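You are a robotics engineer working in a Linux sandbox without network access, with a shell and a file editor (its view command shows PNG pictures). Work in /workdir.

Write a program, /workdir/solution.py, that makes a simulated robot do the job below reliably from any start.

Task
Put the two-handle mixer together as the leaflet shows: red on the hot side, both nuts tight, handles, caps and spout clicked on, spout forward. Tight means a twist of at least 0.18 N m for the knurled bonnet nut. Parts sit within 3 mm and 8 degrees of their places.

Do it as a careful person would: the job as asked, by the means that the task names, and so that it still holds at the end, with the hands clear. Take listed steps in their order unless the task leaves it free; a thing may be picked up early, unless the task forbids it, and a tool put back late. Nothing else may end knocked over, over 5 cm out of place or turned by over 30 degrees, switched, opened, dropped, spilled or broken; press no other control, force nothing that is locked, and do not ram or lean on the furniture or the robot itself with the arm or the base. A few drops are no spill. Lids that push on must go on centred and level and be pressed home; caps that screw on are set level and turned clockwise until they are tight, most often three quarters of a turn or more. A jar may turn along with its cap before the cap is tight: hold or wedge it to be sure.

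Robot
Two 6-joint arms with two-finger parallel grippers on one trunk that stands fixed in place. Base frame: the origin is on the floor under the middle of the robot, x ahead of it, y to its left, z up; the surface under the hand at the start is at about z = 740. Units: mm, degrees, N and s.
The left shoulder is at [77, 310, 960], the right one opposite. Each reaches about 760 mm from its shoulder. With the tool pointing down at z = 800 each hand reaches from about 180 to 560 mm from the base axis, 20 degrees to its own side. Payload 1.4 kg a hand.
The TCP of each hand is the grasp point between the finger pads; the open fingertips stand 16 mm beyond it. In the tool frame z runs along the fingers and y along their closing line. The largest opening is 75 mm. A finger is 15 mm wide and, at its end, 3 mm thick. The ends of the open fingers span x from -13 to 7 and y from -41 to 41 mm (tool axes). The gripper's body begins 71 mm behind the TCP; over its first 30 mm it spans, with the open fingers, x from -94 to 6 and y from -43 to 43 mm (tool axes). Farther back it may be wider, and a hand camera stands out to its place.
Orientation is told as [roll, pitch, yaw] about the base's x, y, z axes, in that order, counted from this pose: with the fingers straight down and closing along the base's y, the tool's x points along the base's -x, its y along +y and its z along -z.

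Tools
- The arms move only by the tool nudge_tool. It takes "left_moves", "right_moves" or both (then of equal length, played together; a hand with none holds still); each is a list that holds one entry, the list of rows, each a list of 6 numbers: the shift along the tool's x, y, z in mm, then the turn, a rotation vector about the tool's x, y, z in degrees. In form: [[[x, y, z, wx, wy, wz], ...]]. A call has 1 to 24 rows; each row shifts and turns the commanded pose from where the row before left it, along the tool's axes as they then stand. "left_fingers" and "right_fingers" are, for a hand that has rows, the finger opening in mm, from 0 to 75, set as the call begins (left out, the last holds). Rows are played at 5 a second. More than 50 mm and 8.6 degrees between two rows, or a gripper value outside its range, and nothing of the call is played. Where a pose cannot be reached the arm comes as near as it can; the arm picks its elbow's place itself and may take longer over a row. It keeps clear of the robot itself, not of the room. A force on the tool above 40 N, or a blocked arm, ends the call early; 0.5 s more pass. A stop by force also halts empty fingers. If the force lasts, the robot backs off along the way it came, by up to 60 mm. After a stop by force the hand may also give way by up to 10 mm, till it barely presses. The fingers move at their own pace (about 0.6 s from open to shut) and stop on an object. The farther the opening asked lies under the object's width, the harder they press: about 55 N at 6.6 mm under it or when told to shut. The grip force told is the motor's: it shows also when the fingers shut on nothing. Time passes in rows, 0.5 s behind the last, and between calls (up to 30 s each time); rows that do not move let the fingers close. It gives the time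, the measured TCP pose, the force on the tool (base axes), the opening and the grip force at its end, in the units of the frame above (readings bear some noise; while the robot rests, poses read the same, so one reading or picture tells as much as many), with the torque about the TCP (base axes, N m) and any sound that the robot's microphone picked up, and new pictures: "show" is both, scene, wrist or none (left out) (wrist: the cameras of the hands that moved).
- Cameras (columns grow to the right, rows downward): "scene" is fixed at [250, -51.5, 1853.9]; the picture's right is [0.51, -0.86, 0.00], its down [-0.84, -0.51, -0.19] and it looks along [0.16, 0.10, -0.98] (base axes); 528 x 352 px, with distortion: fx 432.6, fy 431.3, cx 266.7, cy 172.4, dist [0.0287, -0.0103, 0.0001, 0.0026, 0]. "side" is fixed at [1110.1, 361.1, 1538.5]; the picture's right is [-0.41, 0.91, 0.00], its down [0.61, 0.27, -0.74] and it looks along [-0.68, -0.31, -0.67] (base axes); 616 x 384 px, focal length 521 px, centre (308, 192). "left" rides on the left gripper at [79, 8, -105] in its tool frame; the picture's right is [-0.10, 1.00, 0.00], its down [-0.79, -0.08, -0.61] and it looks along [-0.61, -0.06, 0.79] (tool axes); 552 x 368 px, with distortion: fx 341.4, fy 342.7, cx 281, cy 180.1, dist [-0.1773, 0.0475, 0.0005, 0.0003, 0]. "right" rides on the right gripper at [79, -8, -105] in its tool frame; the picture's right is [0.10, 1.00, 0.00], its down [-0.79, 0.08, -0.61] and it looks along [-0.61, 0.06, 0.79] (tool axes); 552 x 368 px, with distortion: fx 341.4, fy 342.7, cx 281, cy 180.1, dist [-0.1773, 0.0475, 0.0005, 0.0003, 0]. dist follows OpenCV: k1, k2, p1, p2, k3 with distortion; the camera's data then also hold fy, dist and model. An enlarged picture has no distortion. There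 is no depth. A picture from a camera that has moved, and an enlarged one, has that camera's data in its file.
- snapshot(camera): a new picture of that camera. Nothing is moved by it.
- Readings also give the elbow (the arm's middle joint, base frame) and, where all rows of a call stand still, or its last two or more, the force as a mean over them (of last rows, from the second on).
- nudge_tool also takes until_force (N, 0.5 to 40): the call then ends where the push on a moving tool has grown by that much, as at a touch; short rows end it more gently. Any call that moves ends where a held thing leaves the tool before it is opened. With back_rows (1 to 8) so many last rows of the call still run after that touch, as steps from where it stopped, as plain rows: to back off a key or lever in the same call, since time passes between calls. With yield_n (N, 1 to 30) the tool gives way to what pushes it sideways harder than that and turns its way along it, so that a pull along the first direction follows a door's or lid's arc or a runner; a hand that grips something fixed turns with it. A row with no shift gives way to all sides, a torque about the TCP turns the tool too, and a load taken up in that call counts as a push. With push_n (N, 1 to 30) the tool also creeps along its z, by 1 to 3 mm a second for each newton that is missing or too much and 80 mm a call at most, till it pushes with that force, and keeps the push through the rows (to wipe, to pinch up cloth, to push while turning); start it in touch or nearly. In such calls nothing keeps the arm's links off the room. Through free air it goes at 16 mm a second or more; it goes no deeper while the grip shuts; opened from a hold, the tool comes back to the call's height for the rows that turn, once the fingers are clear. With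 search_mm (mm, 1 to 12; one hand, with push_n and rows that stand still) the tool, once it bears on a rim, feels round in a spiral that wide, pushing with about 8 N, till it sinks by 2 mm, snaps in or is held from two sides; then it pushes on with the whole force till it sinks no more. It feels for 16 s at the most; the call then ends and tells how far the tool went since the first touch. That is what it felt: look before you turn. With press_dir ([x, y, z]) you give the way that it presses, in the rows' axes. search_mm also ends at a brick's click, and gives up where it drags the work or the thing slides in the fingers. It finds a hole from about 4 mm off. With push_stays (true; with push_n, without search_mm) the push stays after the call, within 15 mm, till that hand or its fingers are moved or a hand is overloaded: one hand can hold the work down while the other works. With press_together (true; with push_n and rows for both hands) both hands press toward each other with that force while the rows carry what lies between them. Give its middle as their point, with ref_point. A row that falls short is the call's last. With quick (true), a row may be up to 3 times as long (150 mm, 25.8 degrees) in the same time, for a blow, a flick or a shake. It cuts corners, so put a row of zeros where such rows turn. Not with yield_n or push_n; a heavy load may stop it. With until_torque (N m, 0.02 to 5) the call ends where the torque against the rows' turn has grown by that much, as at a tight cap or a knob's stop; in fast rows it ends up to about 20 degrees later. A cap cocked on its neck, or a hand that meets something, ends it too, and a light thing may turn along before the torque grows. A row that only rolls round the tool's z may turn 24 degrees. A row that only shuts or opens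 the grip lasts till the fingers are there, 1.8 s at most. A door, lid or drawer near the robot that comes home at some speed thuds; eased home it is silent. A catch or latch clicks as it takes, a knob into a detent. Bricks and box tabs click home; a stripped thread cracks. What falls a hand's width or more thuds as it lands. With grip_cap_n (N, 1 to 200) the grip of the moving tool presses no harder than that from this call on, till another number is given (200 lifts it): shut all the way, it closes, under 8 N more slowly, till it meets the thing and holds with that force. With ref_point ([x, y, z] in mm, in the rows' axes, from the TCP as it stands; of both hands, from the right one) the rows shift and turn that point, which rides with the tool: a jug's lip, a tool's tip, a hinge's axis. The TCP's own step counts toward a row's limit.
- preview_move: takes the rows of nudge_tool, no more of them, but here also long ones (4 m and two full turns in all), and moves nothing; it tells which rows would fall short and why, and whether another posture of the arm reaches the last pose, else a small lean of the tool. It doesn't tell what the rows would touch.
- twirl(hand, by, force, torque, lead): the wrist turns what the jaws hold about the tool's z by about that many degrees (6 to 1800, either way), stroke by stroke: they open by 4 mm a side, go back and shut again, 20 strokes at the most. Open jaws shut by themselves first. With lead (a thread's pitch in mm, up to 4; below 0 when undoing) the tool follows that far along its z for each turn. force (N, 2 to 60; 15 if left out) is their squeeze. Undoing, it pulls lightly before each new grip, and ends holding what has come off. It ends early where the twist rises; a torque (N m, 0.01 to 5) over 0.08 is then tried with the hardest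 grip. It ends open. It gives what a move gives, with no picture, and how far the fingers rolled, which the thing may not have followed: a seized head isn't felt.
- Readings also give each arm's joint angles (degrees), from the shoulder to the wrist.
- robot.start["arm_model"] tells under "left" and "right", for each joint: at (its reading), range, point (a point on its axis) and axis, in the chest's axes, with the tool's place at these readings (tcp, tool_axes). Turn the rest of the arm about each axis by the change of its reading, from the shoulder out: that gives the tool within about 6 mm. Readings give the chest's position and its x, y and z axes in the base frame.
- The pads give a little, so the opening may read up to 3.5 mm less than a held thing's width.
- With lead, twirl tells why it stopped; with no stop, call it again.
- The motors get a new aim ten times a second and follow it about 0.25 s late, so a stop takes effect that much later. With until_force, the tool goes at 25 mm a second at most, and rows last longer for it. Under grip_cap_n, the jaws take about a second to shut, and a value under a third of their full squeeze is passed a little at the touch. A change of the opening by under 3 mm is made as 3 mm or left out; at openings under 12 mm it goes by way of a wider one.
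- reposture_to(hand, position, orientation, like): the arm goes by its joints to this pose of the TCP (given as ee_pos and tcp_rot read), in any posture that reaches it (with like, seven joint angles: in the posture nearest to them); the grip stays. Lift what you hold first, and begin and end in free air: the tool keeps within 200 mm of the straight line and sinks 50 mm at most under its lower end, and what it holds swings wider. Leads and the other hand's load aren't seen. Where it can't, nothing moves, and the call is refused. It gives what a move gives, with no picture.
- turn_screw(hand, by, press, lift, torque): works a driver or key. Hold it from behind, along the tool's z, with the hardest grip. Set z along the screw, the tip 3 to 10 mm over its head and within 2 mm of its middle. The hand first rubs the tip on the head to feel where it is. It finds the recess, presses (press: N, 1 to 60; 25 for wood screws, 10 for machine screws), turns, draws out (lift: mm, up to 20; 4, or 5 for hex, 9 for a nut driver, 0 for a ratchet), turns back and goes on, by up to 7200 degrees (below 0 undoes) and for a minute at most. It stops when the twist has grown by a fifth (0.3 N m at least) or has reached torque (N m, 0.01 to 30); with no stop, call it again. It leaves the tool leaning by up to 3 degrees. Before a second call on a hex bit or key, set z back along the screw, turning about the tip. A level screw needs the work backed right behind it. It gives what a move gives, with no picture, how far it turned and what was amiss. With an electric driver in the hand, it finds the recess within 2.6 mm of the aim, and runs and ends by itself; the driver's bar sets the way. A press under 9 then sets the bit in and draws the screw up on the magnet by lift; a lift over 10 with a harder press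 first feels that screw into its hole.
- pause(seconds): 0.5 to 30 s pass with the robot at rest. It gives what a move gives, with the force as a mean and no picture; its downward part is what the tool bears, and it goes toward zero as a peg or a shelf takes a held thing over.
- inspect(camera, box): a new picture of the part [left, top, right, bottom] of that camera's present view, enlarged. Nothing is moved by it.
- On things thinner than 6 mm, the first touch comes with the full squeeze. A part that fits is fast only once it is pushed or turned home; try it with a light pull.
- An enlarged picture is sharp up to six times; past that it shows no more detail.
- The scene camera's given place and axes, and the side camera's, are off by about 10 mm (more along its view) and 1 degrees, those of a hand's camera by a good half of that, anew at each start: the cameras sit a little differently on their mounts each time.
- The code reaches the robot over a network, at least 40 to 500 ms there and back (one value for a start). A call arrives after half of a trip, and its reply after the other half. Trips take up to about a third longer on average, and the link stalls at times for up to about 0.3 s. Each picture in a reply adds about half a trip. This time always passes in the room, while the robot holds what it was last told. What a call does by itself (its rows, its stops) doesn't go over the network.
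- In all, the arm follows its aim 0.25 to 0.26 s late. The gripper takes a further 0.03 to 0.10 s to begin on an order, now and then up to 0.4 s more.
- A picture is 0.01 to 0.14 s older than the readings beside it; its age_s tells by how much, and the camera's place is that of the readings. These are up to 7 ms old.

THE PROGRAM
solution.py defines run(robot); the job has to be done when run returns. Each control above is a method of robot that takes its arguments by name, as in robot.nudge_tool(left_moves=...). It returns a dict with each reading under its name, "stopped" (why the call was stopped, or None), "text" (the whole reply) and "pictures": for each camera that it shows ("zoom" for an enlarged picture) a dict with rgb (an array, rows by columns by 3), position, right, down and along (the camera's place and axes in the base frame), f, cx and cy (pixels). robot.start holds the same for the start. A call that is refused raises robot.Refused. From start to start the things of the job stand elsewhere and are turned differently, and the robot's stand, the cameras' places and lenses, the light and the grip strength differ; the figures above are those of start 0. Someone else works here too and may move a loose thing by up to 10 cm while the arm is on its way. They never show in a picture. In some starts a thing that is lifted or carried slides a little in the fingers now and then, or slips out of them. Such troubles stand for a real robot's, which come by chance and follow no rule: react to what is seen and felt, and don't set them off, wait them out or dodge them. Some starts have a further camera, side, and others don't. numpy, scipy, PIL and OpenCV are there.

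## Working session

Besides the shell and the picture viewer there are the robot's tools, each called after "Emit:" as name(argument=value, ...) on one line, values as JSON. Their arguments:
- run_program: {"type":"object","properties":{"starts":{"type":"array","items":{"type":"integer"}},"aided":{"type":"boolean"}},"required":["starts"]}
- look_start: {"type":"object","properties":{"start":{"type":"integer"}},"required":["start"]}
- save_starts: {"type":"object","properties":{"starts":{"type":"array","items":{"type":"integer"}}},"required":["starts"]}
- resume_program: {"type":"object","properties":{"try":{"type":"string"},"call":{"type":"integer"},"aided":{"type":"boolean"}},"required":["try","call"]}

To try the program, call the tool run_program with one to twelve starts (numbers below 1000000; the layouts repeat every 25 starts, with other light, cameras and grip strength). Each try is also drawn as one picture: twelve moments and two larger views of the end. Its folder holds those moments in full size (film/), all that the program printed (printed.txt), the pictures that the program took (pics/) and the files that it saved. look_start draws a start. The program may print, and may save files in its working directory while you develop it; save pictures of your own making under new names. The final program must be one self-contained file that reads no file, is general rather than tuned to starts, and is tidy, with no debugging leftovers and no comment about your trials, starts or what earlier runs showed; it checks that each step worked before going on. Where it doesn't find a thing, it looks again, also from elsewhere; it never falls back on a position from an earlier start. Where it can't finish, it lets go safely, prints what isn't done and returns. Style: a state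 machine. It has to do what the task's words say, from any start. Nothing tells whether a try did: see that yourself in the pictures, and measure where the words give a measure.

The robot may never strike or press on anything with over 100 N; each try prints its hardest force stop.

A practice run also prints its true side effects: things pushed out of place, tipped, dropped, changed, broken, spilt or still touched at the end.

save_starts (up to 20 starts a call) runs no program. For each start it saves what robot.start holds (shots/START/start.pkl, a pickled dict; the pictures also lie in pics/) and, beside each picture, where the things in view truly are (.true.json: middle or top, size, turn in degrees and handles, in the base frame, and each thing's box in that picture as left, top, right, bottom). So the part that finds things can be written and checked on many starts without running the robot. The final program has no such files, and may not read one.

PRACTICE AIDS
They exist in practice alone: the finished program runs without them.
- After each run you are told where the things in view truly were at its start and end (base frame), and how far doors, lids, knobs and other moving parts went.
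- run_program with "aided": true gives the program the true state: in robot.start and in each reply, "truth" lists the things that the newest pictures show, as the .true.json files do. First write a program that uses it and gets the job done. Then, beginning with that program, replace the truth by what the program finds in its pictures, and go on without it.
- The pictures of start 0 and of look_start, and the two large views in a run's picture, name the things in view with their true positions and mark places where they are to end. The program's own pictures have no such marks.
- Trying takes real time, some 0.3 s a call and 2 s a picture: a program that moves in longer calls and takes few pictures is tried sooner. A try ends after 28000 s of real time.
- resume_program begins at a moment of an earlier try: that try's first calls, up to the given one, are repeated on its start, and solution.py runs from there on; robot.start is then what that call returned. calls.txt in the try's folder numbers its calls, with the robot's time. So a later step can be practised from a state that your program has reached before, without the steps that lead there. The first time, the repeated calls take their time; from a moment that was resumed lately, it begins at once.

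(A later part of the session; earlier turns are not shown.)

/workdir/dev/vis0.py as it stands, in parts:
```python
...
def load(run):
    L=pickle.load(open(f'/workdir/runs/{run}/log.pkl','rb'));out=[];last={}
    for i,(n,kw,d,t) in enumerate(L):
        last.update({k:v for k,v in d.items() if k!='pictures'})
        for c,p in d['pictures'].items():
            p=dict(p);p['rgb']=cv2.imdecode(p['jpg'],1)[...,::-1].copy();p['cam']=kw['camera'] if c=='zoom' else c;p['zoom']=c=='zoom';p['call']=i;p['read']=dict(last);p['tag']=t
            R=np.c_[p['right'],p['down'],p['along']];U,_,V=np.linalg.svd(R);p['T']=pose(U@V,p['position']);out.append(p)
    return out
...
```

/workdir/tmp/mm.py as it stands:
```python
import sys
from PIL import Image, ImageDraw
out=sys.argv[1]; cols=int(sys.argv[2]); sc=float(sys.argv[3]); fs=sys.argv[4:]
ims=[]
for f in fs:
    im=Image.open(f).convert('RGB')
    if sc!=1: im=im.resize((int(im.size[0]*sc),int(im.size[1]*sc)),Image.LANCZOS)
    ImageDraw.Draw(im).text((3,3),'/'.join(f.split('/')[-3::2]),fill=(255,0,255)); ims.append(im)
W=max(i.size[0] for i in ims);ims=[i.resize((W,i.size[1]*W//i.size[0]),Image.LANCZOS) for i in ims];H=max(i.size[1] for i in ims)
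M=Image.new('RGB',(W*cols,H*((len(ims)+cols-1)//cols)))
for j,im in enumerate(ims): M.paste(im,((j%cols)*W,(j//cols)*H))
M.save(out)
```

```bash
cd /workdir; grep " body \[" runs/056_start215/log.txt | cut -c1-420; awk '/== SURVEY \[.hot cartridge/{f=1} f' runs/056_start215/log.txt | grep -v "see hot" | cut -c1-260 | head -30; ls runs/056_start215/p*.jpg
```

```text
20    body [575.   23.3 -90.9] {'cold cap': [[310, -157]], 'cold handle': [[536, -285]], 'hot handle': [[528, 226]], 'hot cap': [[323, 417]], 'seat': [[395, 174], [456, -324]], 'bell': [[536, -205], [542, 344]], 'cold cartridge': [[611, -260]], 'nut': [[436, -251], [461, 266]]} missing {'hot cartridge'} doubtful set()
50    body [563.5  18.5 -90.4] {'cold cap': [[300, -164]], 'cold handle': [[527, -290]], 'hot cap': [[308, 410]], 'hot handle': [[515, 220]], 'bell': [[527, -211], [528, 338]], 'seat': [[382, 167], [447, -331]], 'nut': [[426, -257], [447, 259]], 'cold cartridge': [[602, -265]]} missing {'hot cartridge'} doubtful {'hot cartridge'}
114    body [307.7   8.1 -95.8] {'cold cap': [[296, -166]], 'hot handle': [[512, 219]], 'cold handle': [[523, -292]], 'hot cap': [[306, 409]], 'seat': [[379, 166], [442, -332]], 'bell': [[523, -213], [526, 337]], 'nut': [[422, -259], [444, 258]], 'cold cartridge': [[597, -267]]} missing {'hot cartridge'} doubtful {'hot cartridge'}
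135    body [307.2   7.6 -95.6] {'cold cap': [[296, -166]], 'cold handle': [[523, -292]], 'hot handle': [[511, 219]], 'hot cap': [[304, 409]], 'seat': [[378, 166], [443, -333]], 'bell': [[523, -212], [524, 337]], 'cold cartridge': [[598, -267]], 'nut': [[423, -259], [443, 258]]} missing {'hot cartridge'} doubtful {'hot cartridge'}
193    body [307.1   7.8 -95.7] {'cold cap': [[296, -166]], 'cold handle': [[523, -292]], 'hot handle': [[511, 219]], 'hot cap': [[305, 409]], 'bell': [[523, -212], [524, 337]], 'seat': [[443, -333]], 'nut': [[422, -259], [443, 258]], 'cold cartridge': [[598, -267]]} missing {'hot cartridge'} doubtful {'hot cartridge'}
254    body [307.1   7.3 -95.8] {'cold cap': [[295, -167]], 'cold handle': [[522, -294]], 'hot cap': [[306, 408]], 'hot handle': [[511, 218]], 'bell': [[523, -214], [525, 336]], 'nut': [[422, -260], [444, 258]], 'cold cartridge': [[597, -269]]} missing {'hot cartridge'} doubtful {'hot cartridge'}
367    body [307.2   7.4 -95.8] {'cold cap': [[295, -167]], 'cold handle': [[523, -294]], 'hot cap': [[306, 408]], 'bell': [[523, -214], [525, 336]], 'hot handle': [[511, 218]], 'nut': [[422, -260], [444, 258]], 'cold cartridge': [[598, -269]]} missing {'hot cartridge'} doubtful {'hot cartridge'}
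237 == SURVEY ['hot cartridge'] t=365 real=384 cpu=31 mem=263
254   see body 0.49 sz:0.49 | sz:0.49 moved [-0.   0.1  0.   0.   0.  -0. ]
254    body [307.1   7.3 -95.8] {'cold cap': [[295, -167]], 'cold handle': [[522, -294]], 'hot cap': [[306, 408]], 'hot handle': [[511, 218]], 'bell': [[523, -214], [525, 336]], 'nut': [[422, -260], [444, 258]], 'cold cartridge': [[597, -269]]} missing {'hot c
254 == SEARCH ['hot cartridge'] t=365 real=396 cpu=33 mem=263
254    guess [288  -8] 0.20 0.32 [11, 64, 78, 80, 78, 76]
259    examine [(11, np.float64(0.08)), (64, np.float64(0.0)), (78, np.float64(0.0)), (80, np.float64(0.0)), (78, np.float64(0.0)), (76, np.float64(0.08))] [306.  13. 788.]
264    examine [(0, np.float64(0.17)), (0, np.float64(0.18)), (0, np.float64(0.19)), (0, np.float64(0.19)), (0, np.float64(0.19)), (0, np.float64(0.18)), (0, np.float64(0.19)), (0, np.float64(0.17))] [315.  83. 816.]
267    guess [308  -6] 0.20 0.27 [24, 31, 6, 57, 92, 85, 90]
273    examine [(24, np.float64(0.07)), (31, np.float64(0.0)), (6, np.float64(0.08)), (57, np.float64(0.0)), (92, np.float64(0.0)), (85, np.float64(0.08)), (90, np.float64(0.0))] [254.  21. 798.]
276    guess [314   0] 0.20 0.26 [3, 80, 79, 77, 85, 89, 78, 3]
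282    examine [(3, np.float64(0.12)), (80, np.float64(0.0)), (79, np.float64(0.08)), (77, np.float64(0.15)), (85, np.float64(0.0)), (89, np.float64(0.0)), (78, np.float64(0.0)), (3, np.float64(0.16))] [275.  23. 778.]
285    guess [302 -10] 0.20 0.24 [84, 3, 81, 68, 91, 85, 84]
291    examine [(84, np.float64(0.0)), (3, np.float64(0.08)), (81, np.float64(0.07)), (68, np.float64(0.0)), (91, np.float64(0.07)), (85, np.float64(0.0)), (84, np.float64(0.09))] [311.  10. 798.]
294    guess [308 -12] 0.20 0.11 [87, 2, 85, 9, 85]
300    examine [(87, np.float64(0.1)), (2, np.float64(0.07)), (85, np.float64(0.09)), (9, np.float64(0.0)), (85, np.float64(0.0))] [248.  37. 787.]
303    guess [286  -4] 0.20 0.00 [0, 84, 84]
308    examine [(0, np.float64(0.08)), (84, np.float64(0.1)), (84, np.float64(0.0))] [244.  37. 784.]
311    guess [288   6] 0.20 0.22 [5, 84, 87, 90, 82, 89, 85]
317    examine [(5, np.float64(0.09)), (84, np.float64(0.08)), (87, np.float64(0.09)), (90, np.float64(0.0)), (82, np.float64(0.0)), (89, np.float64(0.0)), (85, np.float64(0.0))] [284. -28. 792.]
320    guess [288   0] 0.20 0.29 [5, 2, 12, 80, 76, 89, 82]
326    examine [(5, np.float64(0.2)), (2, np.float64(0.11)), (12, np.float64(0.09)), (80, np.float64(0.11)), (76, np.float64(0.09)), (89, np.float64(0.0)), (82, np.float64(0.0))] [284. -31. 778.]
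329    guess [298  12] 0.20 0.00 [0, 84, 84, 84, 84, 84]
333    examine [(0, np.float64(0.0)), (84, np.float64(0.11)), (84, np.float64(0.0)), (84, np.float64(0.0)), (84, np.float64(0.0)), (84, np.float64(0.0))] [249. -51. 798.]
336    guess [288  -6] 0.20 0.32 [86, 90, 82, 71, 9, 7, 86]
342    examine [(86, np.float64(0.16)), (90, np.float64(0.15)), (82, np.float64(0.25)), (71, np.float64(0.07)), (9, np.float64(0.11)), (7, np.float64(0.09)), (86, np.float64(0.24))] [251. -75. 777.]
345    guess [312   8] 0.20 0.00 [84, 84, 84, 84, 84, 0, 84, 0]
349    examine [(84, np.float64(0.0)), (84, np.float64(0.11)), (84, np.float64(0.0)), (84, np.float64(0.27)), (84, np.float64(0.0)), (0, np.float64(0.12)), (84, np.float64(0.1)), (0, np.float64(0.11))] [282. -41. 798.]
Trouble: the hot cartridge is not to be seen.
349 == RECOVER ['hot cartridge'] t=641 real=647 cpu=80 mem=263
349 == SURVEY ['hot cartridge'] t=641 real=647 cpu=80 mem=263
runs/056_start215/p0019.jpg
runs/056_start215/p0049.jpg
runs/056_start215/p0113.jpg
runs/056_start215/p0134.jpg
runs/056_start215/p0192.jpg
runs/056_start215/p0253.jpg
runs/056_start215/p0366.jpg
```

```bash
cd /workdir; grep " body \[" runs/056_start332/log.txt | cut -c1-420 | head -14; awk '/== SURVEY \[.cold nut/{f=1} f' runs/056_start332/log.txt | cut -c1-240 | head -50; ls runs/056_start332/p*.jpg
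```

```text
21    body [496.7 -96.6  17.2] {'hot cap': [[311, 315]], 'seat': [[418, -432], [406, 138]], 'hot cartridge': [[581, 179]], 'bell': [[500, -312], [508, 241], [417, -362]], 'cold cartridge': [[574, -367]], 'nut': [[361, 62]], 'hot handle': [[512, 92]], 'cold cap': [[699, -275]]} missing {'cold handle', 'cold nut'} doubtful set()
51    body [ 513.9 -100.8   17. ] {'hot cap': [[330, 311]], 'seat': [[435, -436], [424, 134]], 'cold cartridge': [[590, -372]], 'hot cartridge': [[599, 174]], 'bell': [[517, -316], [527, 237], [433, -366]], 'nut': [[378, 59]], 'hot handle': [[530, 88]]} missing {'cold handle', 'cold cap', 'cold nut'} doubtful {'cold handle', 'cold nut'}
110    body [275.2 -67.9  25. ] {'hot cap': [[331, 308]], 'seat': [[438, -439], [426, 130]], 'hot cartridge': [[601, 172]], 'cold cartridge': [[594, -375]], 'bell': [[520, -319], [528, 234], [436, -366]], 'nut': [[380, 55]], 'hot handle': [[532, 85]]} missing {'cold handle', 'cold cap', 'cold nut'} doubtful {'cold handle', 'cold cap', 'cold nut'}
150    body [250.5 -57.4 -30.1] {'hot cap': [[331, 308]], 'seat': [[436, -439], [425, 131]], 'hot cartridge': [[601, 171]], 'cold cartridge': [[591, -375]], 'bell': [[518, -320], [528, 233], [434, -369]], 'nut': [[380, 55]], 'hot handle': [[531, 84]]} missing {'cold handle', 'cold cap', 'cold nut'} doubtful {'cold handle', 'cold cap', 'cold nut'}
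191    body [279.9  -9.9 -88.8] {'hot cap': [[331, 308]], 'seat': [[438, -438], [426, 131]], 'hot cartridge': [[601, 172]], 'cold cartridge': [[593, -374]], 'nut': [[380, 56]], 'bell': [[519, -318], [527, 234], [434, -366]], 'hot handle': [[531, 85]]} missing {'cold handle', 'cold cap', 'cold nut'} doubtful {'cold handle', 'cold cap', 'cold nut'}
212    body [280.1 -10.1 -88.9] {'hot cap': [[331, 307]], 'seat': [[438, -438], [426, 131]], 'hot cartridge': [[601, 172]], 'cold cartridge': [[594, -374]], 'bell': [[520, -318], [528, 234], [436, -368]], 'nut': [[380, 56]], 'hot handle': [[531, 85]]} missing {'cold handle', 'cold cap', 'cold nut'} doubtful {'cold handle', 'cold cap', 'cold nut'}
271    body [280.4 -10.1 -88.8] {'hot cap': [[332, 307]], 'seat': [[438, -438]], 'hot cartridge': [[601, 172]], 'cold cartridge': [[594, -374]], 'bell': [[520, -319], [528, 233], [436, -368]], 'hot handle': [[532, 85]], 'nut': [[381, 55]]} missing {'cold handle', 'cold cap', 'cold nut'} doubtful {'cold handle', 'cold cap', 'cold nut'}
327    body [280.5 -10.2 -88.8] {'hot cap': [[332, 307]], 'hot cartridge': [[601, 171]], 'cold cartridge': [[594, -374]], 'bell': [[520, -319], [528, 233], [435, -365]], 'nut': [[381, 55]], 'hot handle': [[532, 85]]} missing {'cold handle', 'cold cap', 'cold nut'} doubtful {'cold handle', 'cold cap', 'cold nut'}
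389    body [280.5 -10.2 -88.8] {'hot cap': [[331, 306]], 'cold cartridge': [[594, -374]], 'bell': [[520, -319], [527, 233], [437, -368]], 'nut': [[381, 55]], 'hot handle': [[531, 85]]} missing {'cold handle', 'cold cap', 'cold nut'} doubtful {'cold handle', 'cold cap', 'cold nut'}
446    body [280.5 -10.3 -88.8] {'hot cap': [[332, 306]], 'bell': [[520, -319], [527, 233], [435, -365]], 'nut': [[381, 55]], 'hot handle': [[531, 85]]} missing {'cold handle', 'cold cap', 'cold nut'} doubtful {'cold handle', 'cold cap', 'cold nut'}
566    body [280.4 -10.2 -88.8] {'hot cap': [[331, 306]], 'bell': [[520, -318], [527, 233], [435, -365]], 'hot handle': [[531, 85]]} missing {'cold handle', 'cold cap', 'cold nut'} doubtful {'cold handle', 'cold cap', 'cold nut'}
636    body [275.4  -9.5 -88.5] {'hot cap': [[325, 307]], 'bell': [[516, -317], [521, 235], [433, -363]], 'hot handle': [[526, 87]]} missing {'cold handle', 'cold cap', 'cold nut'} doubtful {'cold handle', 'cold cap', 'cold nut'}
713    body [275.5  -9.  -88.5] {'hot cap': [[325, 308]], 'bell': [[517, -316], [521, 236], [432, -363]], 'hot handle': [[526, 87]], 'cold handle': [[516, -396]]} missing {'cold cap', 'cold nut'} doubtful {'cold handle', 'cold cap', 'cold nut'}
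764    body [275.4 -10.9 -88.7] {'hot cap': [[327, 306]], 'bell': [[515, -319], [522, 233], [431, -365]], 'hot handle': [[526, 84]]} missing {'cold handle', 'cold cap', 'cold nut'} doubtful {'cold handle', 'cold cap', 'cold nut'}
547 == SURVEY ['cold nut'] t=674 real=834 cpu=58 mem=310
566   see body 0.50 sz:0.50 | sz:0.49 moved [-0. -0.  0.  0.  0.  0.]
566    body [280.4 -10.2 -88.8] {'hot cap': [[331, 306]], 'bell': [[520, -318], [527, 233], [435, -365]], 'hot handle': [[531, 85]]} missing {'cold handle', 'cold cap', 'cold nut'} doubtful {'cold handle', 'cold cap', 'cold nut'}
566 == SEARCH ['cold nut'] t=680 real=847 cpu=60 mem=310
566    guess [412  70] 0.21 0.43 [87, 79, 96, 100, 81, 175, 2]
566    guess [300  12] 0.20 0.53 [82, 88, 92, 86, 2, 176, 93]
566    guess [298 -14] 0.20 0.50 [9, 2, 179, 96, 96, 97, 91]
566    guess [494  66] 0.17 0.21 [176, 97, 4]
566    guess [172  42] 0.17 0.07 [3, 180, 90]
571   see cold nut 0.27 sz:0.48 lz:0.34(15) rz:0.16(0x) moved [ 4.6  3.4 -0.3  0.5 -1.2  0.1]
571   see cold nut 0.09 sz:0.27 lz:0.10(0x) rz:0.04(0x) moved [ 0.1  0.2 -0.3  3.4 -0.7  0. ]
571   see cold nut 0.08 sz:0.23 lz:0.11(0x) rz:0.12(0x) moved [ 0.2  0.2  0.4  0.6 -1.3 -0. ]
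571   see cold nut 0.10 sz:0.19(0x) lz:0.29(16) rz:0.30(30x) moved [ 0.3  5.  -2.5 28.  -3.  -0.1]
571   see cold nut 0.07 sz:0.15(0x) lz:0.15(0x) rz:0.21 moved [-5.3  1.   0.9  4.8  2.7 -0.2]
571   see cold nut NO sz:0.14(0x) lz:0.20(0x) rz:0.12(0x) moved [0. 0. 0. 0. 0. 0.]
571   see cold nut 0.09 sz:0.11(0x) lz:0.27 rz:0.13(0x) moved [-1.4  4.1 -1.1  8.7 -1.  -0.1]
571    examine [(82, np.float64(0.27)), (88, np.float64(0.09)), (92, np.float64(0.08)), (86, np.float64(0.1)), (2, np.float64(0.07)), (176, np.float64(0.0)), (93, np.float64(0.09))] [313.   9. 806.]
578   see cold nut 0.30 sz:0.48 lz:0.20(15) rz:0.21 moved [-0.3  3.1  8.4  3.4 -2.8 -0. ]
578   see cold nut 0.26 sz:0.49 lz:0.28(16) rz:0.19(0x) moved [ 0.  -1.9  6.4 -2.9 -0.6 -0.2]
578   see cold nut 0.27 sz:0.38 lz:0.44 rz:0.12(0x) moved [ 0.9  0.6 -0.7  3.1 -1.5  0. ]
578   see cold nut 0.12 sz:0.36 lz:0.09(0x) rz:0.18(0x) moved [  0.   -1.6   3.2 -18.1   0.4  -0. ]
578   see cold nut 0.16 sz:0.22 lz:0.20(0x) rz:0.25 moved [1.4 0.3 0.3 1.  0.3 0. ]
578   see cold nut 0.17 sz:0.29 lz:0.22 rz:0.16(0x) moved [ 2.   0.5  0.4 -2.4 -0.2 -0.1]
578   see cold nut 0.08 sz:0.24 lz:0.16(0x) rz:0.13(0x) moved [ 0.2  0.   0.3  0.9 -0.7  0. ]
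578    examine [(9, np.float64(0.3)), (2, np.float64(0.26)), (179, np.float64(0.27)), (96, np.float64(0.12)), (96, np.float64(0.16)), (97, np.float64(0.17)), (91, np.float64(0.08))] [283. -14. 788.]
585   see cold nut 0.13 sz:0.40 lz:0.06(0x) rz:0.09(0x) moved [-1.  -4.6  1.1 -1.7  0.4 -0. ]
585   see cold nut 0.31 sz:0.33 lz:0.25(13) rz:0.36 moved [ 6.1  5.6  0.1  5.  -1.1  0.4]
585   see cold nut 0.09 sz:0.27 lz:0.05(0x) rz:0.13(0x) moved [-0.  -0.2 -0.1  2.4  1.1 -0. ]
585   see cold nut 0.22 sz:0.32 lz:0.18(0x) rz:0.33 moved [-2.9 -2.5 -0.6  4.2  2.8  0.8]
585   see cold nut 0.09 sz:0.27 lz:0.03(0x) rz:0.11(0x) moved [ -0.6  -4.5  -0.9 -10.9   0.7   0. ]
585   see cold nut 0.07 sz:0.21 lz:0.19(0x) rz:0.15(0x) moved [ 0.7  0.1  0.2  0.5 -0.5  0. ]
585   see cold nut 0.08 sz:0.25 lz:0.17(0x) rz:0.19(0x) moved [ 0.4  1.2  0.1  1.9 -1.7 -0. ]
585    examine [(87, np.float64(0.13)), (79, np.float64(0.31)), (96, np.float64(0.09)), (100, np.float64(0.22)), (81, np.float64(0.09)), (175, np.float64(0.07)), (2, np.float64(0.08))] [398.  79. 755.]
590   see cold nut 0.19 sz:0.39 lz:0.11(0x) moved [-2.3  0.3 -0.4  1.8 -4.4 -0. ]
590   see cold nut 0.20 sz:0.39 lz:0.15(0x) moved [-3.2 -0.2 -0.4 -0.2 -3.3  0. ]
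590   see cold nut 0.19 sz:0.39 lz:0.10(0x) moved [-3.1 -0.  -0.5  1.3 -5.7 -0. ]
590   see cold nut 0.19 sz:0.38 lz:0.09(0x) moved [-3.7 -0.3 -0.5 -0.3 -8.2  0. ]
590   see cold nut 0.19 sz:0.38 lz:0.05(0x) moved [-4.6 -0.2 -0.6 -0.7 -5.7  0. ]
590   see cold nut 0.20 sz:0.39 lz:0.05(0x) moved [-5.  -0.1 -0.8  0.4 -6.  -0. ]
590   see cold nut 0.18 sz:0.36 lz:0.03(0x) moved [-5.7 -0.2 -0.9  0.1 -5.9  0. ]
590   see cold nut 0.17 sz:0.33 lz:0.06(0x) moved [-6.3 -0.1 -0.8  1.  -6.5 -0. ]
590    examine [(0, np.float64(0.19)), (0, np.float64(0.2)), (0, np.float64(0.19)), (0, np.float64(0.19)), (0, np.float64(0.19)), (0, np.float64(0.2)), (0, np.float64(0.18)), (0, np.float64(0.17))] [282. -86. 824.]
592    guess [410  78] 0.21 0.24 [89, 88, 92, 2, 174]
592    guess [288  -8] 0.20 0.58 [93, 87, 167, 10, 86, 76, 4]
598   see cold nut 0.42 sz:0.38(19) lz:0.40(15) rz:0.48 moved [  1.2   3.1 -10.4  -0.2  -1.3   3.3]
598   see cold nut 0.43 sz:0.39(18) lz:0.44(15) rz:0.45(11) moved [ 2.3  1.5 10.3 -0.5  1.1 -5. ]
598   see cold nut 0.30 sz:0.23(19) lz:0.29 rz:0.37 moved [  3.  -10.6  -2.2  -2.6  -5.    0.3]
598   see cold nut NO sz:0.30(36x) lz:0.35(23x) rz:0.19(0x) moved [0. 0. 0. 0. 0. 0.]
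598   see cold nut NO sz:0.11(0x) lz:0.45(22x) rz:0.14(0x) moved [0. 0. 0. 0. 0. 0.]
598   see cold nut 0.08 sz:0.17(0x) lz:0.24(11) rz:0.14(0x) moved [-1.4 -7.1  0.1 -1.6  8.4 -0.5]
runs/056_start332/p0020.jpg
runs/056_start332/p0050.jpg
runs/056_start332/p0109.jpg
runs/056_start332/p0149.jpg
runs/056_start332/p0190.jpg
runs/056_start332/p0211.jpg
runs/056_start332/p0270.jpg
runs/056_start332/p0326.jpg
runs/056_start332/p0388.jpg
runs/056_start332/p0445.jpg
runs/056_start332/p0565.jpg
runs/056_start332/p0635.jpg
runs/056_start332/p0712.jpg
runs/056_start332/p0763.jpg
runs/056_start332/p0961.jpg
runs/056_start332/p1022.jpg
runs/056_start332/p1085.jpg
runs/056_start332/p1138.jpg
runs/056_start332/p1189.jpg
runs/056_start332/p1242.jpg
```

```bash
cd /workdir; python3 tmp/mm.py tmp/a.png 1 1.0 runs/056_start215/p0049.jpg runs/056_start332/p0050.jpg;  python3 tmp/mm.py tmp/b.png 2 1.4 shots/215/pics/000_scene.png shots/332/pics/000_scene.png; cat shots/215/pics/000_scene.json | head -c 600; echo; cat shots/332/pics/000_scene.json | head -c 600
```

```text
{"position": [506.8, 237.4, 1811.6], "right": [-0.9782, 0.2079, 0.0], "down": [0.2039, 0.9593, -0.1954], "along": [-0.0406, -0.1912, -0.9807], "f": 411.9, "cx": 266.7, "cy": 172.4, "fy": 410.6, "dist": [0.0287, -0.0103, 0.0001, 0.0026, 0], "model": "radial", "age_s": 0.102}
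{"position": [182.4, 12.2, 1842.3], "right": [-0.3064, -0.9519, 0.0], "down": [-0.9159, 0.2948, -0.2723], "along": [0.2592, -0.0834, -0.9622], "f": 402.5, "cx": 266.7, "cy": 172.4, "fy": 401.2, "dist": [0.0287, -0.0103, 0.0001, 0.0026, 0], "model": "radial", "age_s": 0.025}
```

View /workdir/tmp/a.png

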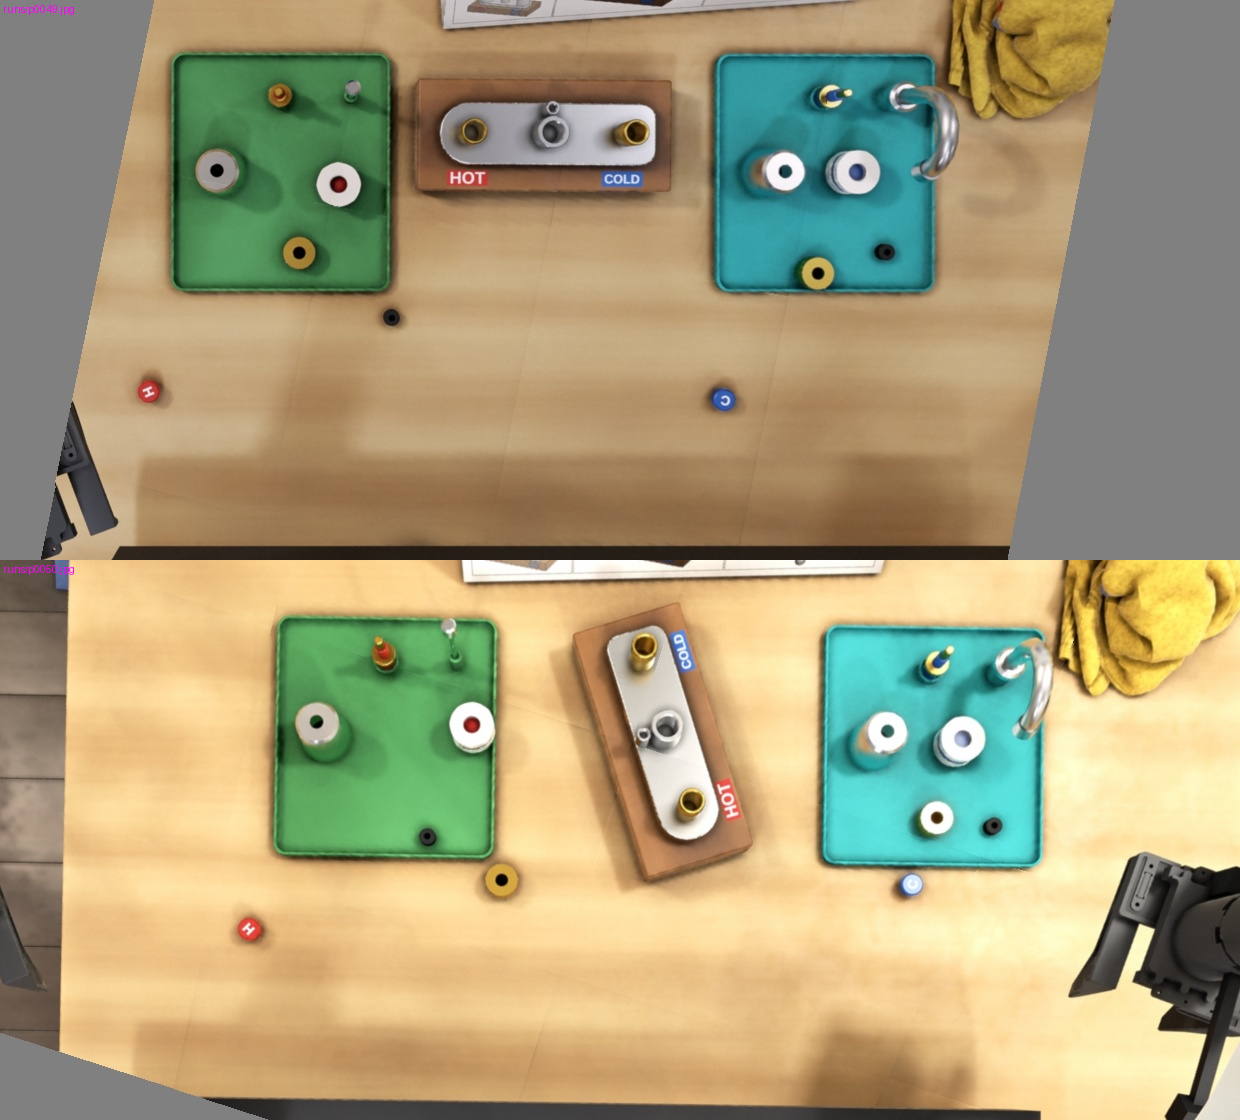

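View /workdir/tmp/b.png

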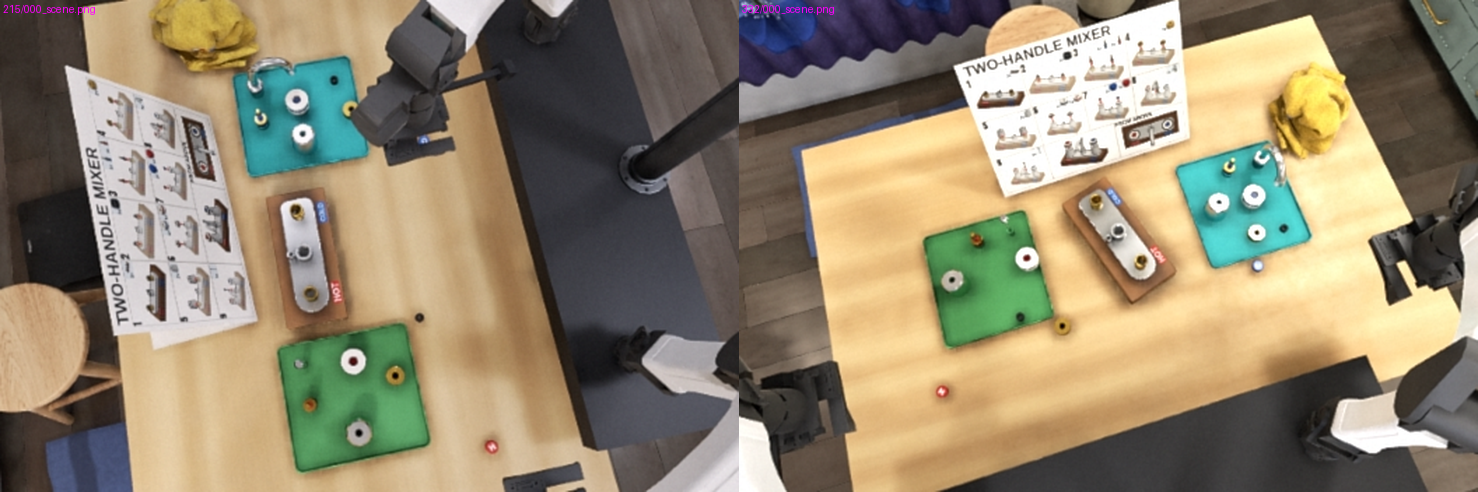

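Emit:
save_starts(starts=[200,201,202,203,204,205,206,207,208,209,210,211,212,213,214,216,217,218,219,220])

```text
shots/200: start.pkl, pics/000_scene.true.json, pics/000_right.true.json, pics/000_left.true.json, pics/000_side.true.json
shots/201: start.pkl, pics/000_scene.true.json, pics/000_right.true.json, pics/000_left.true.json, pics/000_side.true.json
shots/202: start.pkl, pics/000_scene.true.json, pics/000_right.true.json, pics/000_left.true.json, pics/000_side.true.json
shots/203: start.pkl, pics/000_scene.true.json, pics/000_right.true.json, pics/000_left.true.json, pics/000_side.true.json
shots/204: start.pkl, pics/000_scene.true.json, pics/000_right.true.json, pics/000_left.true.json, pics/000_side.true.json
shots/205: start.pkl, pics/000_scene.true.json, pics/000_right.true.json, pics/000_left.true.json, pics/000_side.true.json
shots/206: start.pkl, pics/000_scene.true.json, pics/000_right.true.json, pics/000_left.true.json, pics/000_side.true.json
shots/207: start.pkl, pics/000_scene.true.json, pics/000_right.true.json, pics/000_left.true.json, pics/000_side.true.json
shots/208: start.pkl, pics/000_scene.true.json, pics/000_right.true.json, pics/000_left.true.json, pics/000_side.true.json
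shots/209: start.pkl, pics/000_scene.true.json, pics/000_right.true.json, pics/000_left.true.json, pics/000_side.true.json
shots/210: start.pkl, pics/000_scene.true.json, pics/000_right.true.json, pics/000_left.true.json, pics/000_side.true.json
shots/211: start.pkl, pics/000_scene.true.json, pics/000_right.true.json, pics/000_left.true.json, pics/000_side.true.json
shots/212: start.pkl, pics/000_scene.true.json, pics/000_right.true.json, pics/000_left.true.json, pics/000_side.true.json
shots/213: start.pkl, pics/000_scene.true.json, pics/000_right.true.json, pics/000_left.true.json, pics/000_side.true.json
shots/214: start.pkl, pics/000_scene.true.json, pics/000_right.true.json, pics/000_left.true.json, pics/000_side.true.json
shots/216: start.pkl, pics/000_scene.true.json, pics/000_right.true.json, pics/000_left.true.json, pics/000_side.true.json
shots/217: start.pkl, pics/000_scene.true.json, pics/000_right.true.json, pics/000_left.true.json, pics/000_side.true.json
shots/218: start.pkl, pics/000_scene.true.json, pics/000_right.true.json, pics/000_left.true.json, pics/000_side.true.json
shots/219: start.pkl, pics/000_scene.true.json, pics/000_right.true.json, pics/000_left.true.json, pics/000_side.true.json
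shots/220: start.pkl, pics/000_scene.true.json, pics/000_right.true.json, pics/000_left.true.json, pics/000_side.true.json
```

Emit:
save_starts(starts=[221,222,223,225,226,228,230,231,232,233,234,235,236,237,238,239,240,241,242,244])

```text
shots/221: start.pkl, pics/000_scene.true.json, pics/000_right.true.json, pics/000_left.true.json, pics/000_side.true.json
shots/222: start.pkl, pics/000_scene.true.json, pics/000_right.true.json, pics/000_left.true.json, pics/000_side.true.json
shots/223: start.pkl, pics/000_scene.true.json, pics/000_right.true.json, pics/000_left.true.json, pics/000_side.true.json
shots/225: start.pkl, pics/000_scene.true.json, pics/000_right.true.json, pics/000_left.true.json, pics/000_side.true.json
shots/226: start.pkl, pics/000_scene.true.json, pics/000_right.true.json, pics/000_left.true.json, pics/000_side.true.json
shots/228: start.pkl, pics/000_scene.true.json, pics/000_right.true.json, pics/000_left.true.json, pics/000_side.true.json
shots/230: start.pkl, pics/000_scene.true.json, pics/000_right.true.json, pics/000_left.true.json, pics/000_side.true.json
shots/231: start.pkl, pics/000_scene.true.json, pics/000_right.true.json, pics/000_left.true.json, pics/000_side.true.json
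shots/232: start.pkl, pics/000_scene.true.json, pics/000_right.true.json, pics/000_left.true.json, pics/000_side.true.json
shots/233: start.pkl, pics/000_scene.true.json, pics/000_right.true.json, pics/000_left.true.json, pics/000_side.true.json
shots/234: start.pkl, pics/000_scene.true.json, pics/000_right.true.json, pics/000_left.true.json, pics/000_side.true.json
shots/235: start.pkl, pics/000_scene.true.json, pics/000_right.true.json, pics/000_left.true.json, pics/000_side.true.json
shots/236: start.pkl, pics/000_scene.true.json, pics/000_right.true.json, pics/000_left.true.json, pics/000_side.true.json
shots/237: start.pkl, pics/000_scene.true.json, pics/000_right.true.json, pics/000_left.true.json, pics/000_side.true.json
shots/238: start.pkl, pics/000_scene.true.json, pics/000_right.true.json, pics/000_left.true.json, pics/000_side.true.json
shots/239: start.pkl, pics/000_scene.true.json, pics/000_right.true.json, pics/000_left.true.json, pics/000_side.true.json
shots/240: start.pkl, pics/000_scene.true.json, pics/000_right.true.json, pics/000_left.true.json, pics/000_side.true.json
shots/241: start.pkl, pics/000_scene.true.json, pics/000_right.true.json, pics/000_left.true.json, pics/000_side.true.json
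shots/242: start.pkl, pics/000_scene.true.json, pics/000_right.true.json, pics/000_left.true.json, pics/000_side.true.json
shots/244: start.pkl, pics/000_scene.true.json, pics/000_right.true.json, pics/000_left.true.json, pics/000_side.true.json
```

Emit:
save_starts(starts=[245,246,247,248,249,250,251,252,253,254,255,256,257,258,259,260,261,262,263,264])

```text
shots/245: start.pkl, pics/000_scene.true.json, pics/000_right.true.json, pics/000_left.true.json, pics/000_side.true.json
shots/246: start.pkl, pics/000_scene.true.json, pics/000_right.true.json, pics/000_left.true.json, pics/000_side.true.json
shots/247: start.pkl, pics/000_scene.true.json, pics/000_right.true.json, pics/000_left.true.json, pics/000_side.true.json
shots/248: start.pkl, pics/000_scene.true.json, pics/000_right.true.json, pics/000_left.true.json, pics/000_side.true.json
shots/249: start.pkl, pics/000_scene.true.json, pics/000_right.true.json, pics/000_left.true.json, pics/000_side.true.json
shots/250: start.pkl, pics/000_scene.true.json, pics/000_right.true.json, pics/000_left.true.json, pics/000_side.true.json
shots/251: start.pkl, pics/000_scene.true.json, pics/000_right.true.json, pics/000_left.true.json, pics/000_side.true.json
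shots/252: start.pkl, pics/000_scene.true.json, pics/000_right.true.json, pics/000_left.true.json, pics/000_side.true.json
shots/253: start.pkl, pics/000_scene.true.json, pics/000_right.true.json, pics/000_left.true.json, pics/000_side.true.json
shots/254: start.pkl, pics/000_scene.true.json, pics/000_right.true.json, pics/000_left.true.json, pics/000_side.true.json
shots/255: start.pkl, pics/000_scene.true.json, pics/000_right.true.json, pics/000_left.true.json, pics/000_side.true.json
shots/256: start.pkl, pics/000_scene.true.json, pics/000_right.true.json, pics/000_left.true.json, pics/000_side.true.json
shots/257: start.pkl, pics/000_scene.true.json, pics/000_right.true.json, pics/000_left.true.json, pics/000_side.true.json
shots/258: start.pkl, pics/000_scene.true.json, pics/000_right.true.json, pics/000_left.true.json, pics/000_side.true.json
shots/259: start.pkl, pics/000_scene.true.json, pics/000_right.true.json, pics/000_left.true.json, pics/000_side.true.json
shots/260: start.pkl, pics/000_scene.true.json, pics/000_right.true.json, pics/000_left.true.json, pics/000_side.true.json
shots/261: start.pkl, pics/000_scene.true.json, pics/000_right.true.json, pics/000_left.true.json, pics/000_side.true.json
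shots/262: start.pkl, pics/000_scene.true.json, pics/000_right.true.json, pics/000_left.true.json, pics/000_side.true.json
shots/263: start.pkl, pics/000_scene.true.json, pics/000_right.true.json, pics/000_left.true.json, pics/000_side.true.json
shots/264: start.pkl, pics/000_scene.true.json, pics/000_right.true.json, pics/000_left.true.json, pics/000_side.true.json
```

Emit:
save_starts(starts=[266,267,268,269,270,271,272,274,275,276,277,278,279,281,282,283,284,285,286,287])

```text
shots/266: start.pkl, pics/000_scene.true.json, pics/000_right.true.json, pics/000_left.true.json, pics/000_side.true.json
shots/267: start.pkl, pics/000_scene.true.json, pics/000_right.true.json, pics/000_left.true.json, pics/000_side.true.json
shots/268: start.pkl, pics/000_scene.true.json, pics/000_right.true.json, pics/000_left.true.json, pics/000_side.true.json
shots/269: start.pkl, pics/000_scene.true.json, pics/000_right.true.json, pics/000_left.true.json, pics/000_side.true.json
shots/270: start.pkl, pics/000_scene.true.json, pics/000_right.true.json, pics/000_left.true.json, pics/000_side.true.json
shots/271: start.pkl, pics/000_scene.true.json, pics/000_right.true.json, pics/000_left.true.json, pics/000_side.true.json
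shots/272: start.pkl, pics/000_scene.true.json, pics/000_right.true.json, pics/000_left.true.json, pics/000_side.true.json
shots/274: start.pkl, pics/000_scene.true.json, pics/000_right.true.json, pics/000_left.true.json, pics/000_side.true.json
shots/275: start.pkl, pics/000_scene.true.json, pics/000_right.true.json, pics/000_left.true.json, pics/000_side.true.json
shots/276: start.pkl, pics/000_scene.true.json, pics/000_right.true.json, pics/000_left.true.json, pics/000_side.true.json
shots/277: start.pkl, pics/000_scene.true.json, pics/000_right.true.json, pics/000_left.true.json, pics/000_side.true.json
shots/278: start.pkl, pics/000_scene.true.json, pics/000_right.true.json, pics/000_left.true.json, pics/000_side.true.json
shots/279: start.pkl, pics/000_scene.true.json, pics/000_right.true.json, pics/000_left.true.json, pics/000_side.true.json
shots/281: start.pkl, pics/000_scene.true.json, pics/000_right.true.json, pics/000_left.true.json, pics/000_side.true.json
shots/282: start.pkl, pics/000_scene.true.json, pics/000_right.true.json, pics/000_left.true.json, pics/000_side.true.json
shots/283: start.pkl, pics/000_scene.true.json, pics/000_right.true.json, pics/000_left.true.json, pics/000_side.true.json
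shots/284: start.pkl, pics/000_scene.true.json, pics/000_right.true.json, pics/000_left.true.json, pics/000_side.true.json
shots/285: start.pkl, pics/000_scene.true.json, pics/000_right.true.json, pics/000_left.true.json, pics/000_side.true.json
shots/286: start.pkl, pics/000_scene.true.json, pics/000_right.true.json, pics/000_left.true.json, pics/000_side.true.json
shots/287: start.pkl, pics/000_scene.true.json, pics/000_right.true.json, pics/000_left.true.json, pics/000_side.true.json
```

Emit:
save_starts(starts=[289,290,291,292,294,295,296,297,298,299,320,324,326,328,330,331,333,334,335,336])

```text
shots/289: start.pkl, pics/000_scene.true.json, pics/000_right.true.json, pics/000_left.true.json, pics/000_side.true.json
shots/290: start.pkl, pics/000_scene.true.json, pics/000_right.true.json, pics/000_left.true.json, pics/000_side.true.json
shots/291: start.pkl, pics/000_scene.true.json, pics/000_right.true.json, pics/000_left.true.json, pics/000_side.true.json
shots/292: start.pkl, pics/000_scene.true.json, pics/000_right.true.json, pics/000_left.true.json, pics/000_side.true.json
shots/294: start.pkl, pics/000_scene.true.json, pics/000_right.true.json, pics/000_left.true.json, pics/000_side.true.json
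shots/295: start.pkl, pics/000_scene.true.json, pics/000_right.true.json, pics/000_left.true.json, pics/000_side.true.json
shots/296: start.pkl, pics/000_scene.true.json, pics/000_right.true.json, pics/000_left.true.json, pics/000_side.true.json
shots/297: start.pkl, pics/000_scene.true.json, pics/000_right.true.json, pics/000_left.true.json, pics/000_side.true.json
shots/298: start.pkl, pics/000_scene.true.json, pics/000_right.true.json, pics/000_left.true.json, pics/000_side.true.json
shots/299: start.pkl, pics/000_scene.true.json, pics/000_right.true.json, pics/000_left.true.json, pics/000_side.true.json
shots/320: start.pkl, pics/000_scene.true.json, pics/000_right.true.json, pics/000_left.true.json, pics/000_side.true.json
shots/324: start.pkl, pics/000_scene.true.json, pics/000_right.true.json, pics/000_left.true.json, pics/000_side.true.json
shots/326: start.pkl, pics/000_scene.true.json, pics/000_right.true.json, pics/000_left.true.json, pics/000_side.true.json
shots/328: start.pkl, pics/000_scene.true.json, pics/000_right.true.json, pics/000_left.true.json, pics/000_side.true.json
shots/330: start.pkl, pics/000_scene.true.json, pics/000_right.true.json, pics/000_left.true.json, pics/000_side.true.json
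shots/331: start.pkl, pics/000_scene.true.json, pics/000_right.true.json, pics/000_left.true.json, pics/000_side.true.json
shots/333: start.pkl, pics/000_scene.true.json, pics/000_right.true.json, pics/000_left.true.json, pics/000_side.true.json
shots/334: start.pkl, pics/000_scene.true.json, pics/000_right.true.json, pics/000_left.true.json, pics/000_side.true.json
shots/335: start.pkl, pics/000_scene.true.json, pics/000_right.true.json, pics/000_left.true.json, pics/000_side.true.json
shots/336: start.pkl, pics/000_scene.true.json, pics/000_right.true.json, pics/000_left.true.json, pics/000_side.true.json
```

Emit:
save_starts(starts=[337,338,339,340,341,342,343,345,346,347,348,349,350,351,352,353,354,355,356,357])

```text
shots/337: start.pkl, pics/000_scene.true.json, pics/000_right.true.json, pics/000_left.true.json, pics/000_side.true.json
shots/338: start.pkl, pics/000_scene.true.json, pics/000_right.true.json, pics/000_left.true.json, pics/000_side.true.json
shots/339: start.pkl, pics/000_scene.true.json, pics/000_right.true.json, pics/000_left.true.json, pics/000_side.true.json
shots/340: start.pkl, pics/000_scene.true.json, pics/000_right.true.json, pics/000_left.true.json, pics/000_side.true.json
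shots/341: start.pkl, pics/000_scene.true.json, pics/000_right.true.json, pics/000_left.true.json, pics/000_side.true.json
shots/342: start.pkl, pics/000_scene.true.json, pics/000_right.true.json, pics/000_left.true.json, pics/000_side.true.json
shots/343: start.pkl, pics/000_scene.true.json, pics/000_right.true.json, pics/000_left.true.json, pics/000_side.true.json
shots/345: start.pkl, pics/000_scene.true.json, pics/000_right.true.json, pics/000_left.true.json, pics/000_side.true.json
shots/346: start.pkl, pics/000_scene.true.json, pics/000_right.true.json, pics/000_left.true.json, pics/000_side.true.json
shots/347: start.pkl, pics/000_scene.true.json, pics/000_right.true.json, pics/000_left.true.json, pics/000_side.true.json
shots/348: start.pkl, pics/000_scene.true.json, pics/000_right.true.json, pics/000_left.true.json, pics/000_side.true.json
shots/349: start.pkl, pics/000_scene.true.json, pics/000_right.true.json, pics/000_left.true.json, pics/000_side.true.json
shots/350: start.pkl, pics/000_scene.true.json, pics/000_right.true.json, pics/000_left.true.json, pics/000_side.true.json
shots/351: start.pkl, pics/000_scene.true.json, pics/000_right.true.json, pics/000_left.true.json, pics/000_side.true.json
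shots/352: start.pkl, pics/000_scene.true.json, pics/000_right.true.json, pics/000_left.true.json, pics/000_side.true.json
shots/353: start.pkl, pics/000_scene.true.json, pics/000_right.true.json, pics/000_left.true.json, pics/000_side.true.json
shots/354: start.pkl, pics/000_scene.true.json, pics/000_right.true.json, pics/000_left.true.json, pics/000_side.true.json
shots/355: start.pkl, pics/000_scene.true.json, pics/000_right.true.json, pics/000_left.true.json, pics/000_side.true.json
shots/356: start.pkl, pics/000_scene.true.json, pics/000_right.true.json, pics/000_left.true.json, pics/000_side.true.json
shots/357: start.pkl, pics/000_scene.true.json, pics/000_right.true.json, pics/000_left.true.json, pics/000_side.true.json
```

Emit:
save_starts(starts=[358,359,360,361,362,363,364,365,366,367,368,369,370,371,372,373,374,375,376,377])

```text
shots/358: start.pkl, pics/000_scene.true.json, pics/000_right.true.json, pics/000_left.true.json, pics/000_side.true.json
shots/359: start.pkl, pics/000_scene.true.json, pics/000_right.true.json, pics/000_left.true.json, pics/000_side.true.json
shots/360: start.pkl, pics/000_scene.true.json, pics/000_right.true.json, pics/000_left.true.json, pics/000_side.true.json
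shots/361: start.pkl, pics/000_scene.true.json, pics/000_right.true.json, pics/000_left.true.json, pics/000_side.true.json
shots/362: start.pkl, pics/000_scene.true.json, pics/000_right.true.json, pics/000_left.true.json, pics/000_side.true.json
shots/363: start.pkl, pics/000_scene.true.json, pics/000_right.true.json, pics/000_left.true.json, pics/000_side.true.json
shots/364: start.pkl, pics/000_scene.true.json, pics/000_right.true.json, pics/000_left.true.json, pics/000_side.true.json
shots/365: start.pkl, pics/000_scene.true.json, pics/000_right.true.json, pics/000_left.true.json, pics/000_side.true.json
shots/366: start.pkl, pics/000_scene.true.json, pics/000_right.true.json, pics/000_left.true.json, pics/000_side.true.json
shots/367: start.pkl, pics/000_scene.true.json, pics/000_right.true.json, pics/000_left.true.json, pics/000_side.true.json
shots/368: start.pkl, pics/000_scene.true.json, pics/000_right.true.json, pics/000_left.true.json, pics/000_side.true.json
shots/369: start.pkl, pics/000_scene.true.json, pics/000_right.true.json, pics/000_left.true.json, pics/000_side.true.json
shots/370: start.pkl, pics/000_scene.true.json, pics/000_right.true.json, pics/000_left.true.json, pics/000_side.true.json
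shots/371: start.pkl, pics/000_scene.true.json, pics/000_right.true.json, pics/000_left.true.json, pics/000_side.true.json
shots/372: start.pkl, pics/000_scene.true.json, pics/000_right.true.json, pics/000_left.true.json, pics/000_side.true.json
shots/373: start.pkl, pics/000_scene.true.json, pics/000_right.true.json, pics/000_left.true.json, pics/000_side.true.json
shots/374: start.pkl, pics/000_scene.true.json, pics/000_right.true.json, pics/000_left.true.json, pics/000_side.true.json
shots/375: start.pkl, pics/000_scene.true.json, pics/000_right.true.json, pics/000_left.true.json, pics/000_side.true.json
shots/376: start.pkl, pics/000_scene.true.json, pics/000_right.true.json, pics/000_left.true.json, pics/000_side.true.json
shots/377: start.pkl, pics/000_scene.true.json, pics/000_right.true.json, pics/000_left.true.json, pics/000_side.true.json
```

Emit:
save_starts(starts=[378,379,380,381,382,383,384,385,386,387,388,389,390,391,392,393,394,395,396,397])

```text
shots/378: start.pkl, pics/000_scene.true.json, pics/000_right.true.json, pics/000_left.true.json, pics/000_side.true.json
shots/379: start.pkl, pics/000_scene.true.json, pics/000_right.true.json, pics/000_left.true.json, pics/000_side.true.json
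shots/380: start.pkl, pics/000_scene.true.json, pics/000_right.true.json, pics/000_left.true.json, pics/000_side.true.json
shots/381: start.pkl, pics/000_scene.true.json, pics/000_right.true.json, pics/000_left.true.json, pics/000_side.true.json
shots/382: start.pkl, pics/000_scene.true.json, pics/000_right.true.json, pics/000_left.true.json, pics/000_side.true.json
shots/383: start.pkl, pics/000_scene.true.json, pics/000_right.true.json, pics/000_left.true.json, pics/000_side.true.json
shots/384: start.pkl, pics/000_scene.true.json, pics/000_right.true.json, pics/000_left.true.json, pics/000_side.true.json
shots/385: start.pkl, pics/000_scene.true.json, pics/000_right.true.json, pics/000_left.true.json, pics/000_side.true.json
shots/386: start.pkl, pics/000_scene.true.json, pics/000_right.true.json, pics/000_left.true.json, pics/000_side.true.json
shots/387: start.pkl, pics/000_scene.true.json, pics/000_right.true.json, pics/000_left.true.json, pics/000_side.true.json
shots/388: start.pkl, pics/000_scene.true.json, pics/000_right.true.json, pics/000_left.true.json, pics/000_side.true.json
shots/389: start.pkl, pics/000_scene.true.json, pics/000_right.true.json, pics/000_left.true.json, pics/000_side.true.json
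shots/390: start.pkl, pics/000_scene.true.json, pics/000_right.true.json, pics/000_left.true.json, pics/000_side.true.json
shots/391: start.pkl, pics/000_scene.true.json, pics/000_right.true.json, pics/000_left.true.json, pics/000_side.true.json
shots/392: start.pkl, pics/000_scene.true.json, pics/000_right.true.json, pics/000_left.true.json, pics/000_side.true.json
shots/393: start.pkl, pics/000_scene.true.json, pics/000_right.true.json, pics/000_left.true.json, pics/000_side.true.json
shots/394: start.pkl, pics/000_scene.true.json, pics/000_right.true.json, pics/000_left.true.json, pics/000_side.true.json
shots/395: start.pkl, pics/000_scene.true.json, pics/000_right.true.json, pics/000_left.true.json, pics/000_side.true.json
shots/396: start.pkl, pics/000_scene.true.json, pics/000_right.true.json, pics/000_left.true.json, pics/000_side.true.json
shots/397: start.pkl, pics/000_scene.true.json, pics/000_right.true.json, pics/000_left.true.json, pics/000_side.true.json
```

```bash
cd /workdir; find shots -name start.pkl | wc -l; python3 -c "
import json;d=json.load(open('shots/332/pics/000_scene.true.json'));print(type(d));d=d if isinstance(d,list) else d[list(d)[0]];print(d[1]);print([t['name'] for t in d])"
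```

```text
187
<class 'dict'>Traceback (most recent call last):
  File "<string>", line 2, in <module>
    import json;d=json.load(open('shots/332/pics/000_scene.true.json'));print(type(d));d=d if isinstance(d,list) else d[list(d)[0]];print(d[1]);print([t['name'] for t in d])
                                                                                                                                          ~^^^
TypeError: 'float' object is not subscriptable
```

```bash
cd /workdir; head -c 700 shots/332/pics/000_scene.true.json
```

```text
{"time_s": 0.0, "things": [{"name": "faucet body", "centre": [519.0, -95.0, 783.0], "size": [250.0, 110.0, 86.0], "yaw": 18.0, "tilt": 0, "foot_top_z": [740.0, 826.0], "box": [231, 126, 313, 218]}, {"name": "rubber seat", "centre": [425.0, 136.0, 749.0], "size": [16.0, 16.0, 10.0], "yaw": 63.0, "tilt": 0, "foot_top_z": [744.0, 754.0], "box": [198, 223, 204, 230]}, {"name": "hot cartridge", "centre": [600.0, 180.0, 775.0], "size": [23.0, 23.0, 62.0], "yaw": -90.0, "tilt": 0, "foot_top_z": [744.0, 806.0], "box": [165, 166, 174, 176]}, {"name": "cover bell", "centre": [525.0, 240.0, 768.0], "size": [50.0, 50.0, 49.0], "yaw": -90.0, "tilt": 0, "foot_top_z": [744.0, 793.0], "box": [145, 193, 166,
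```

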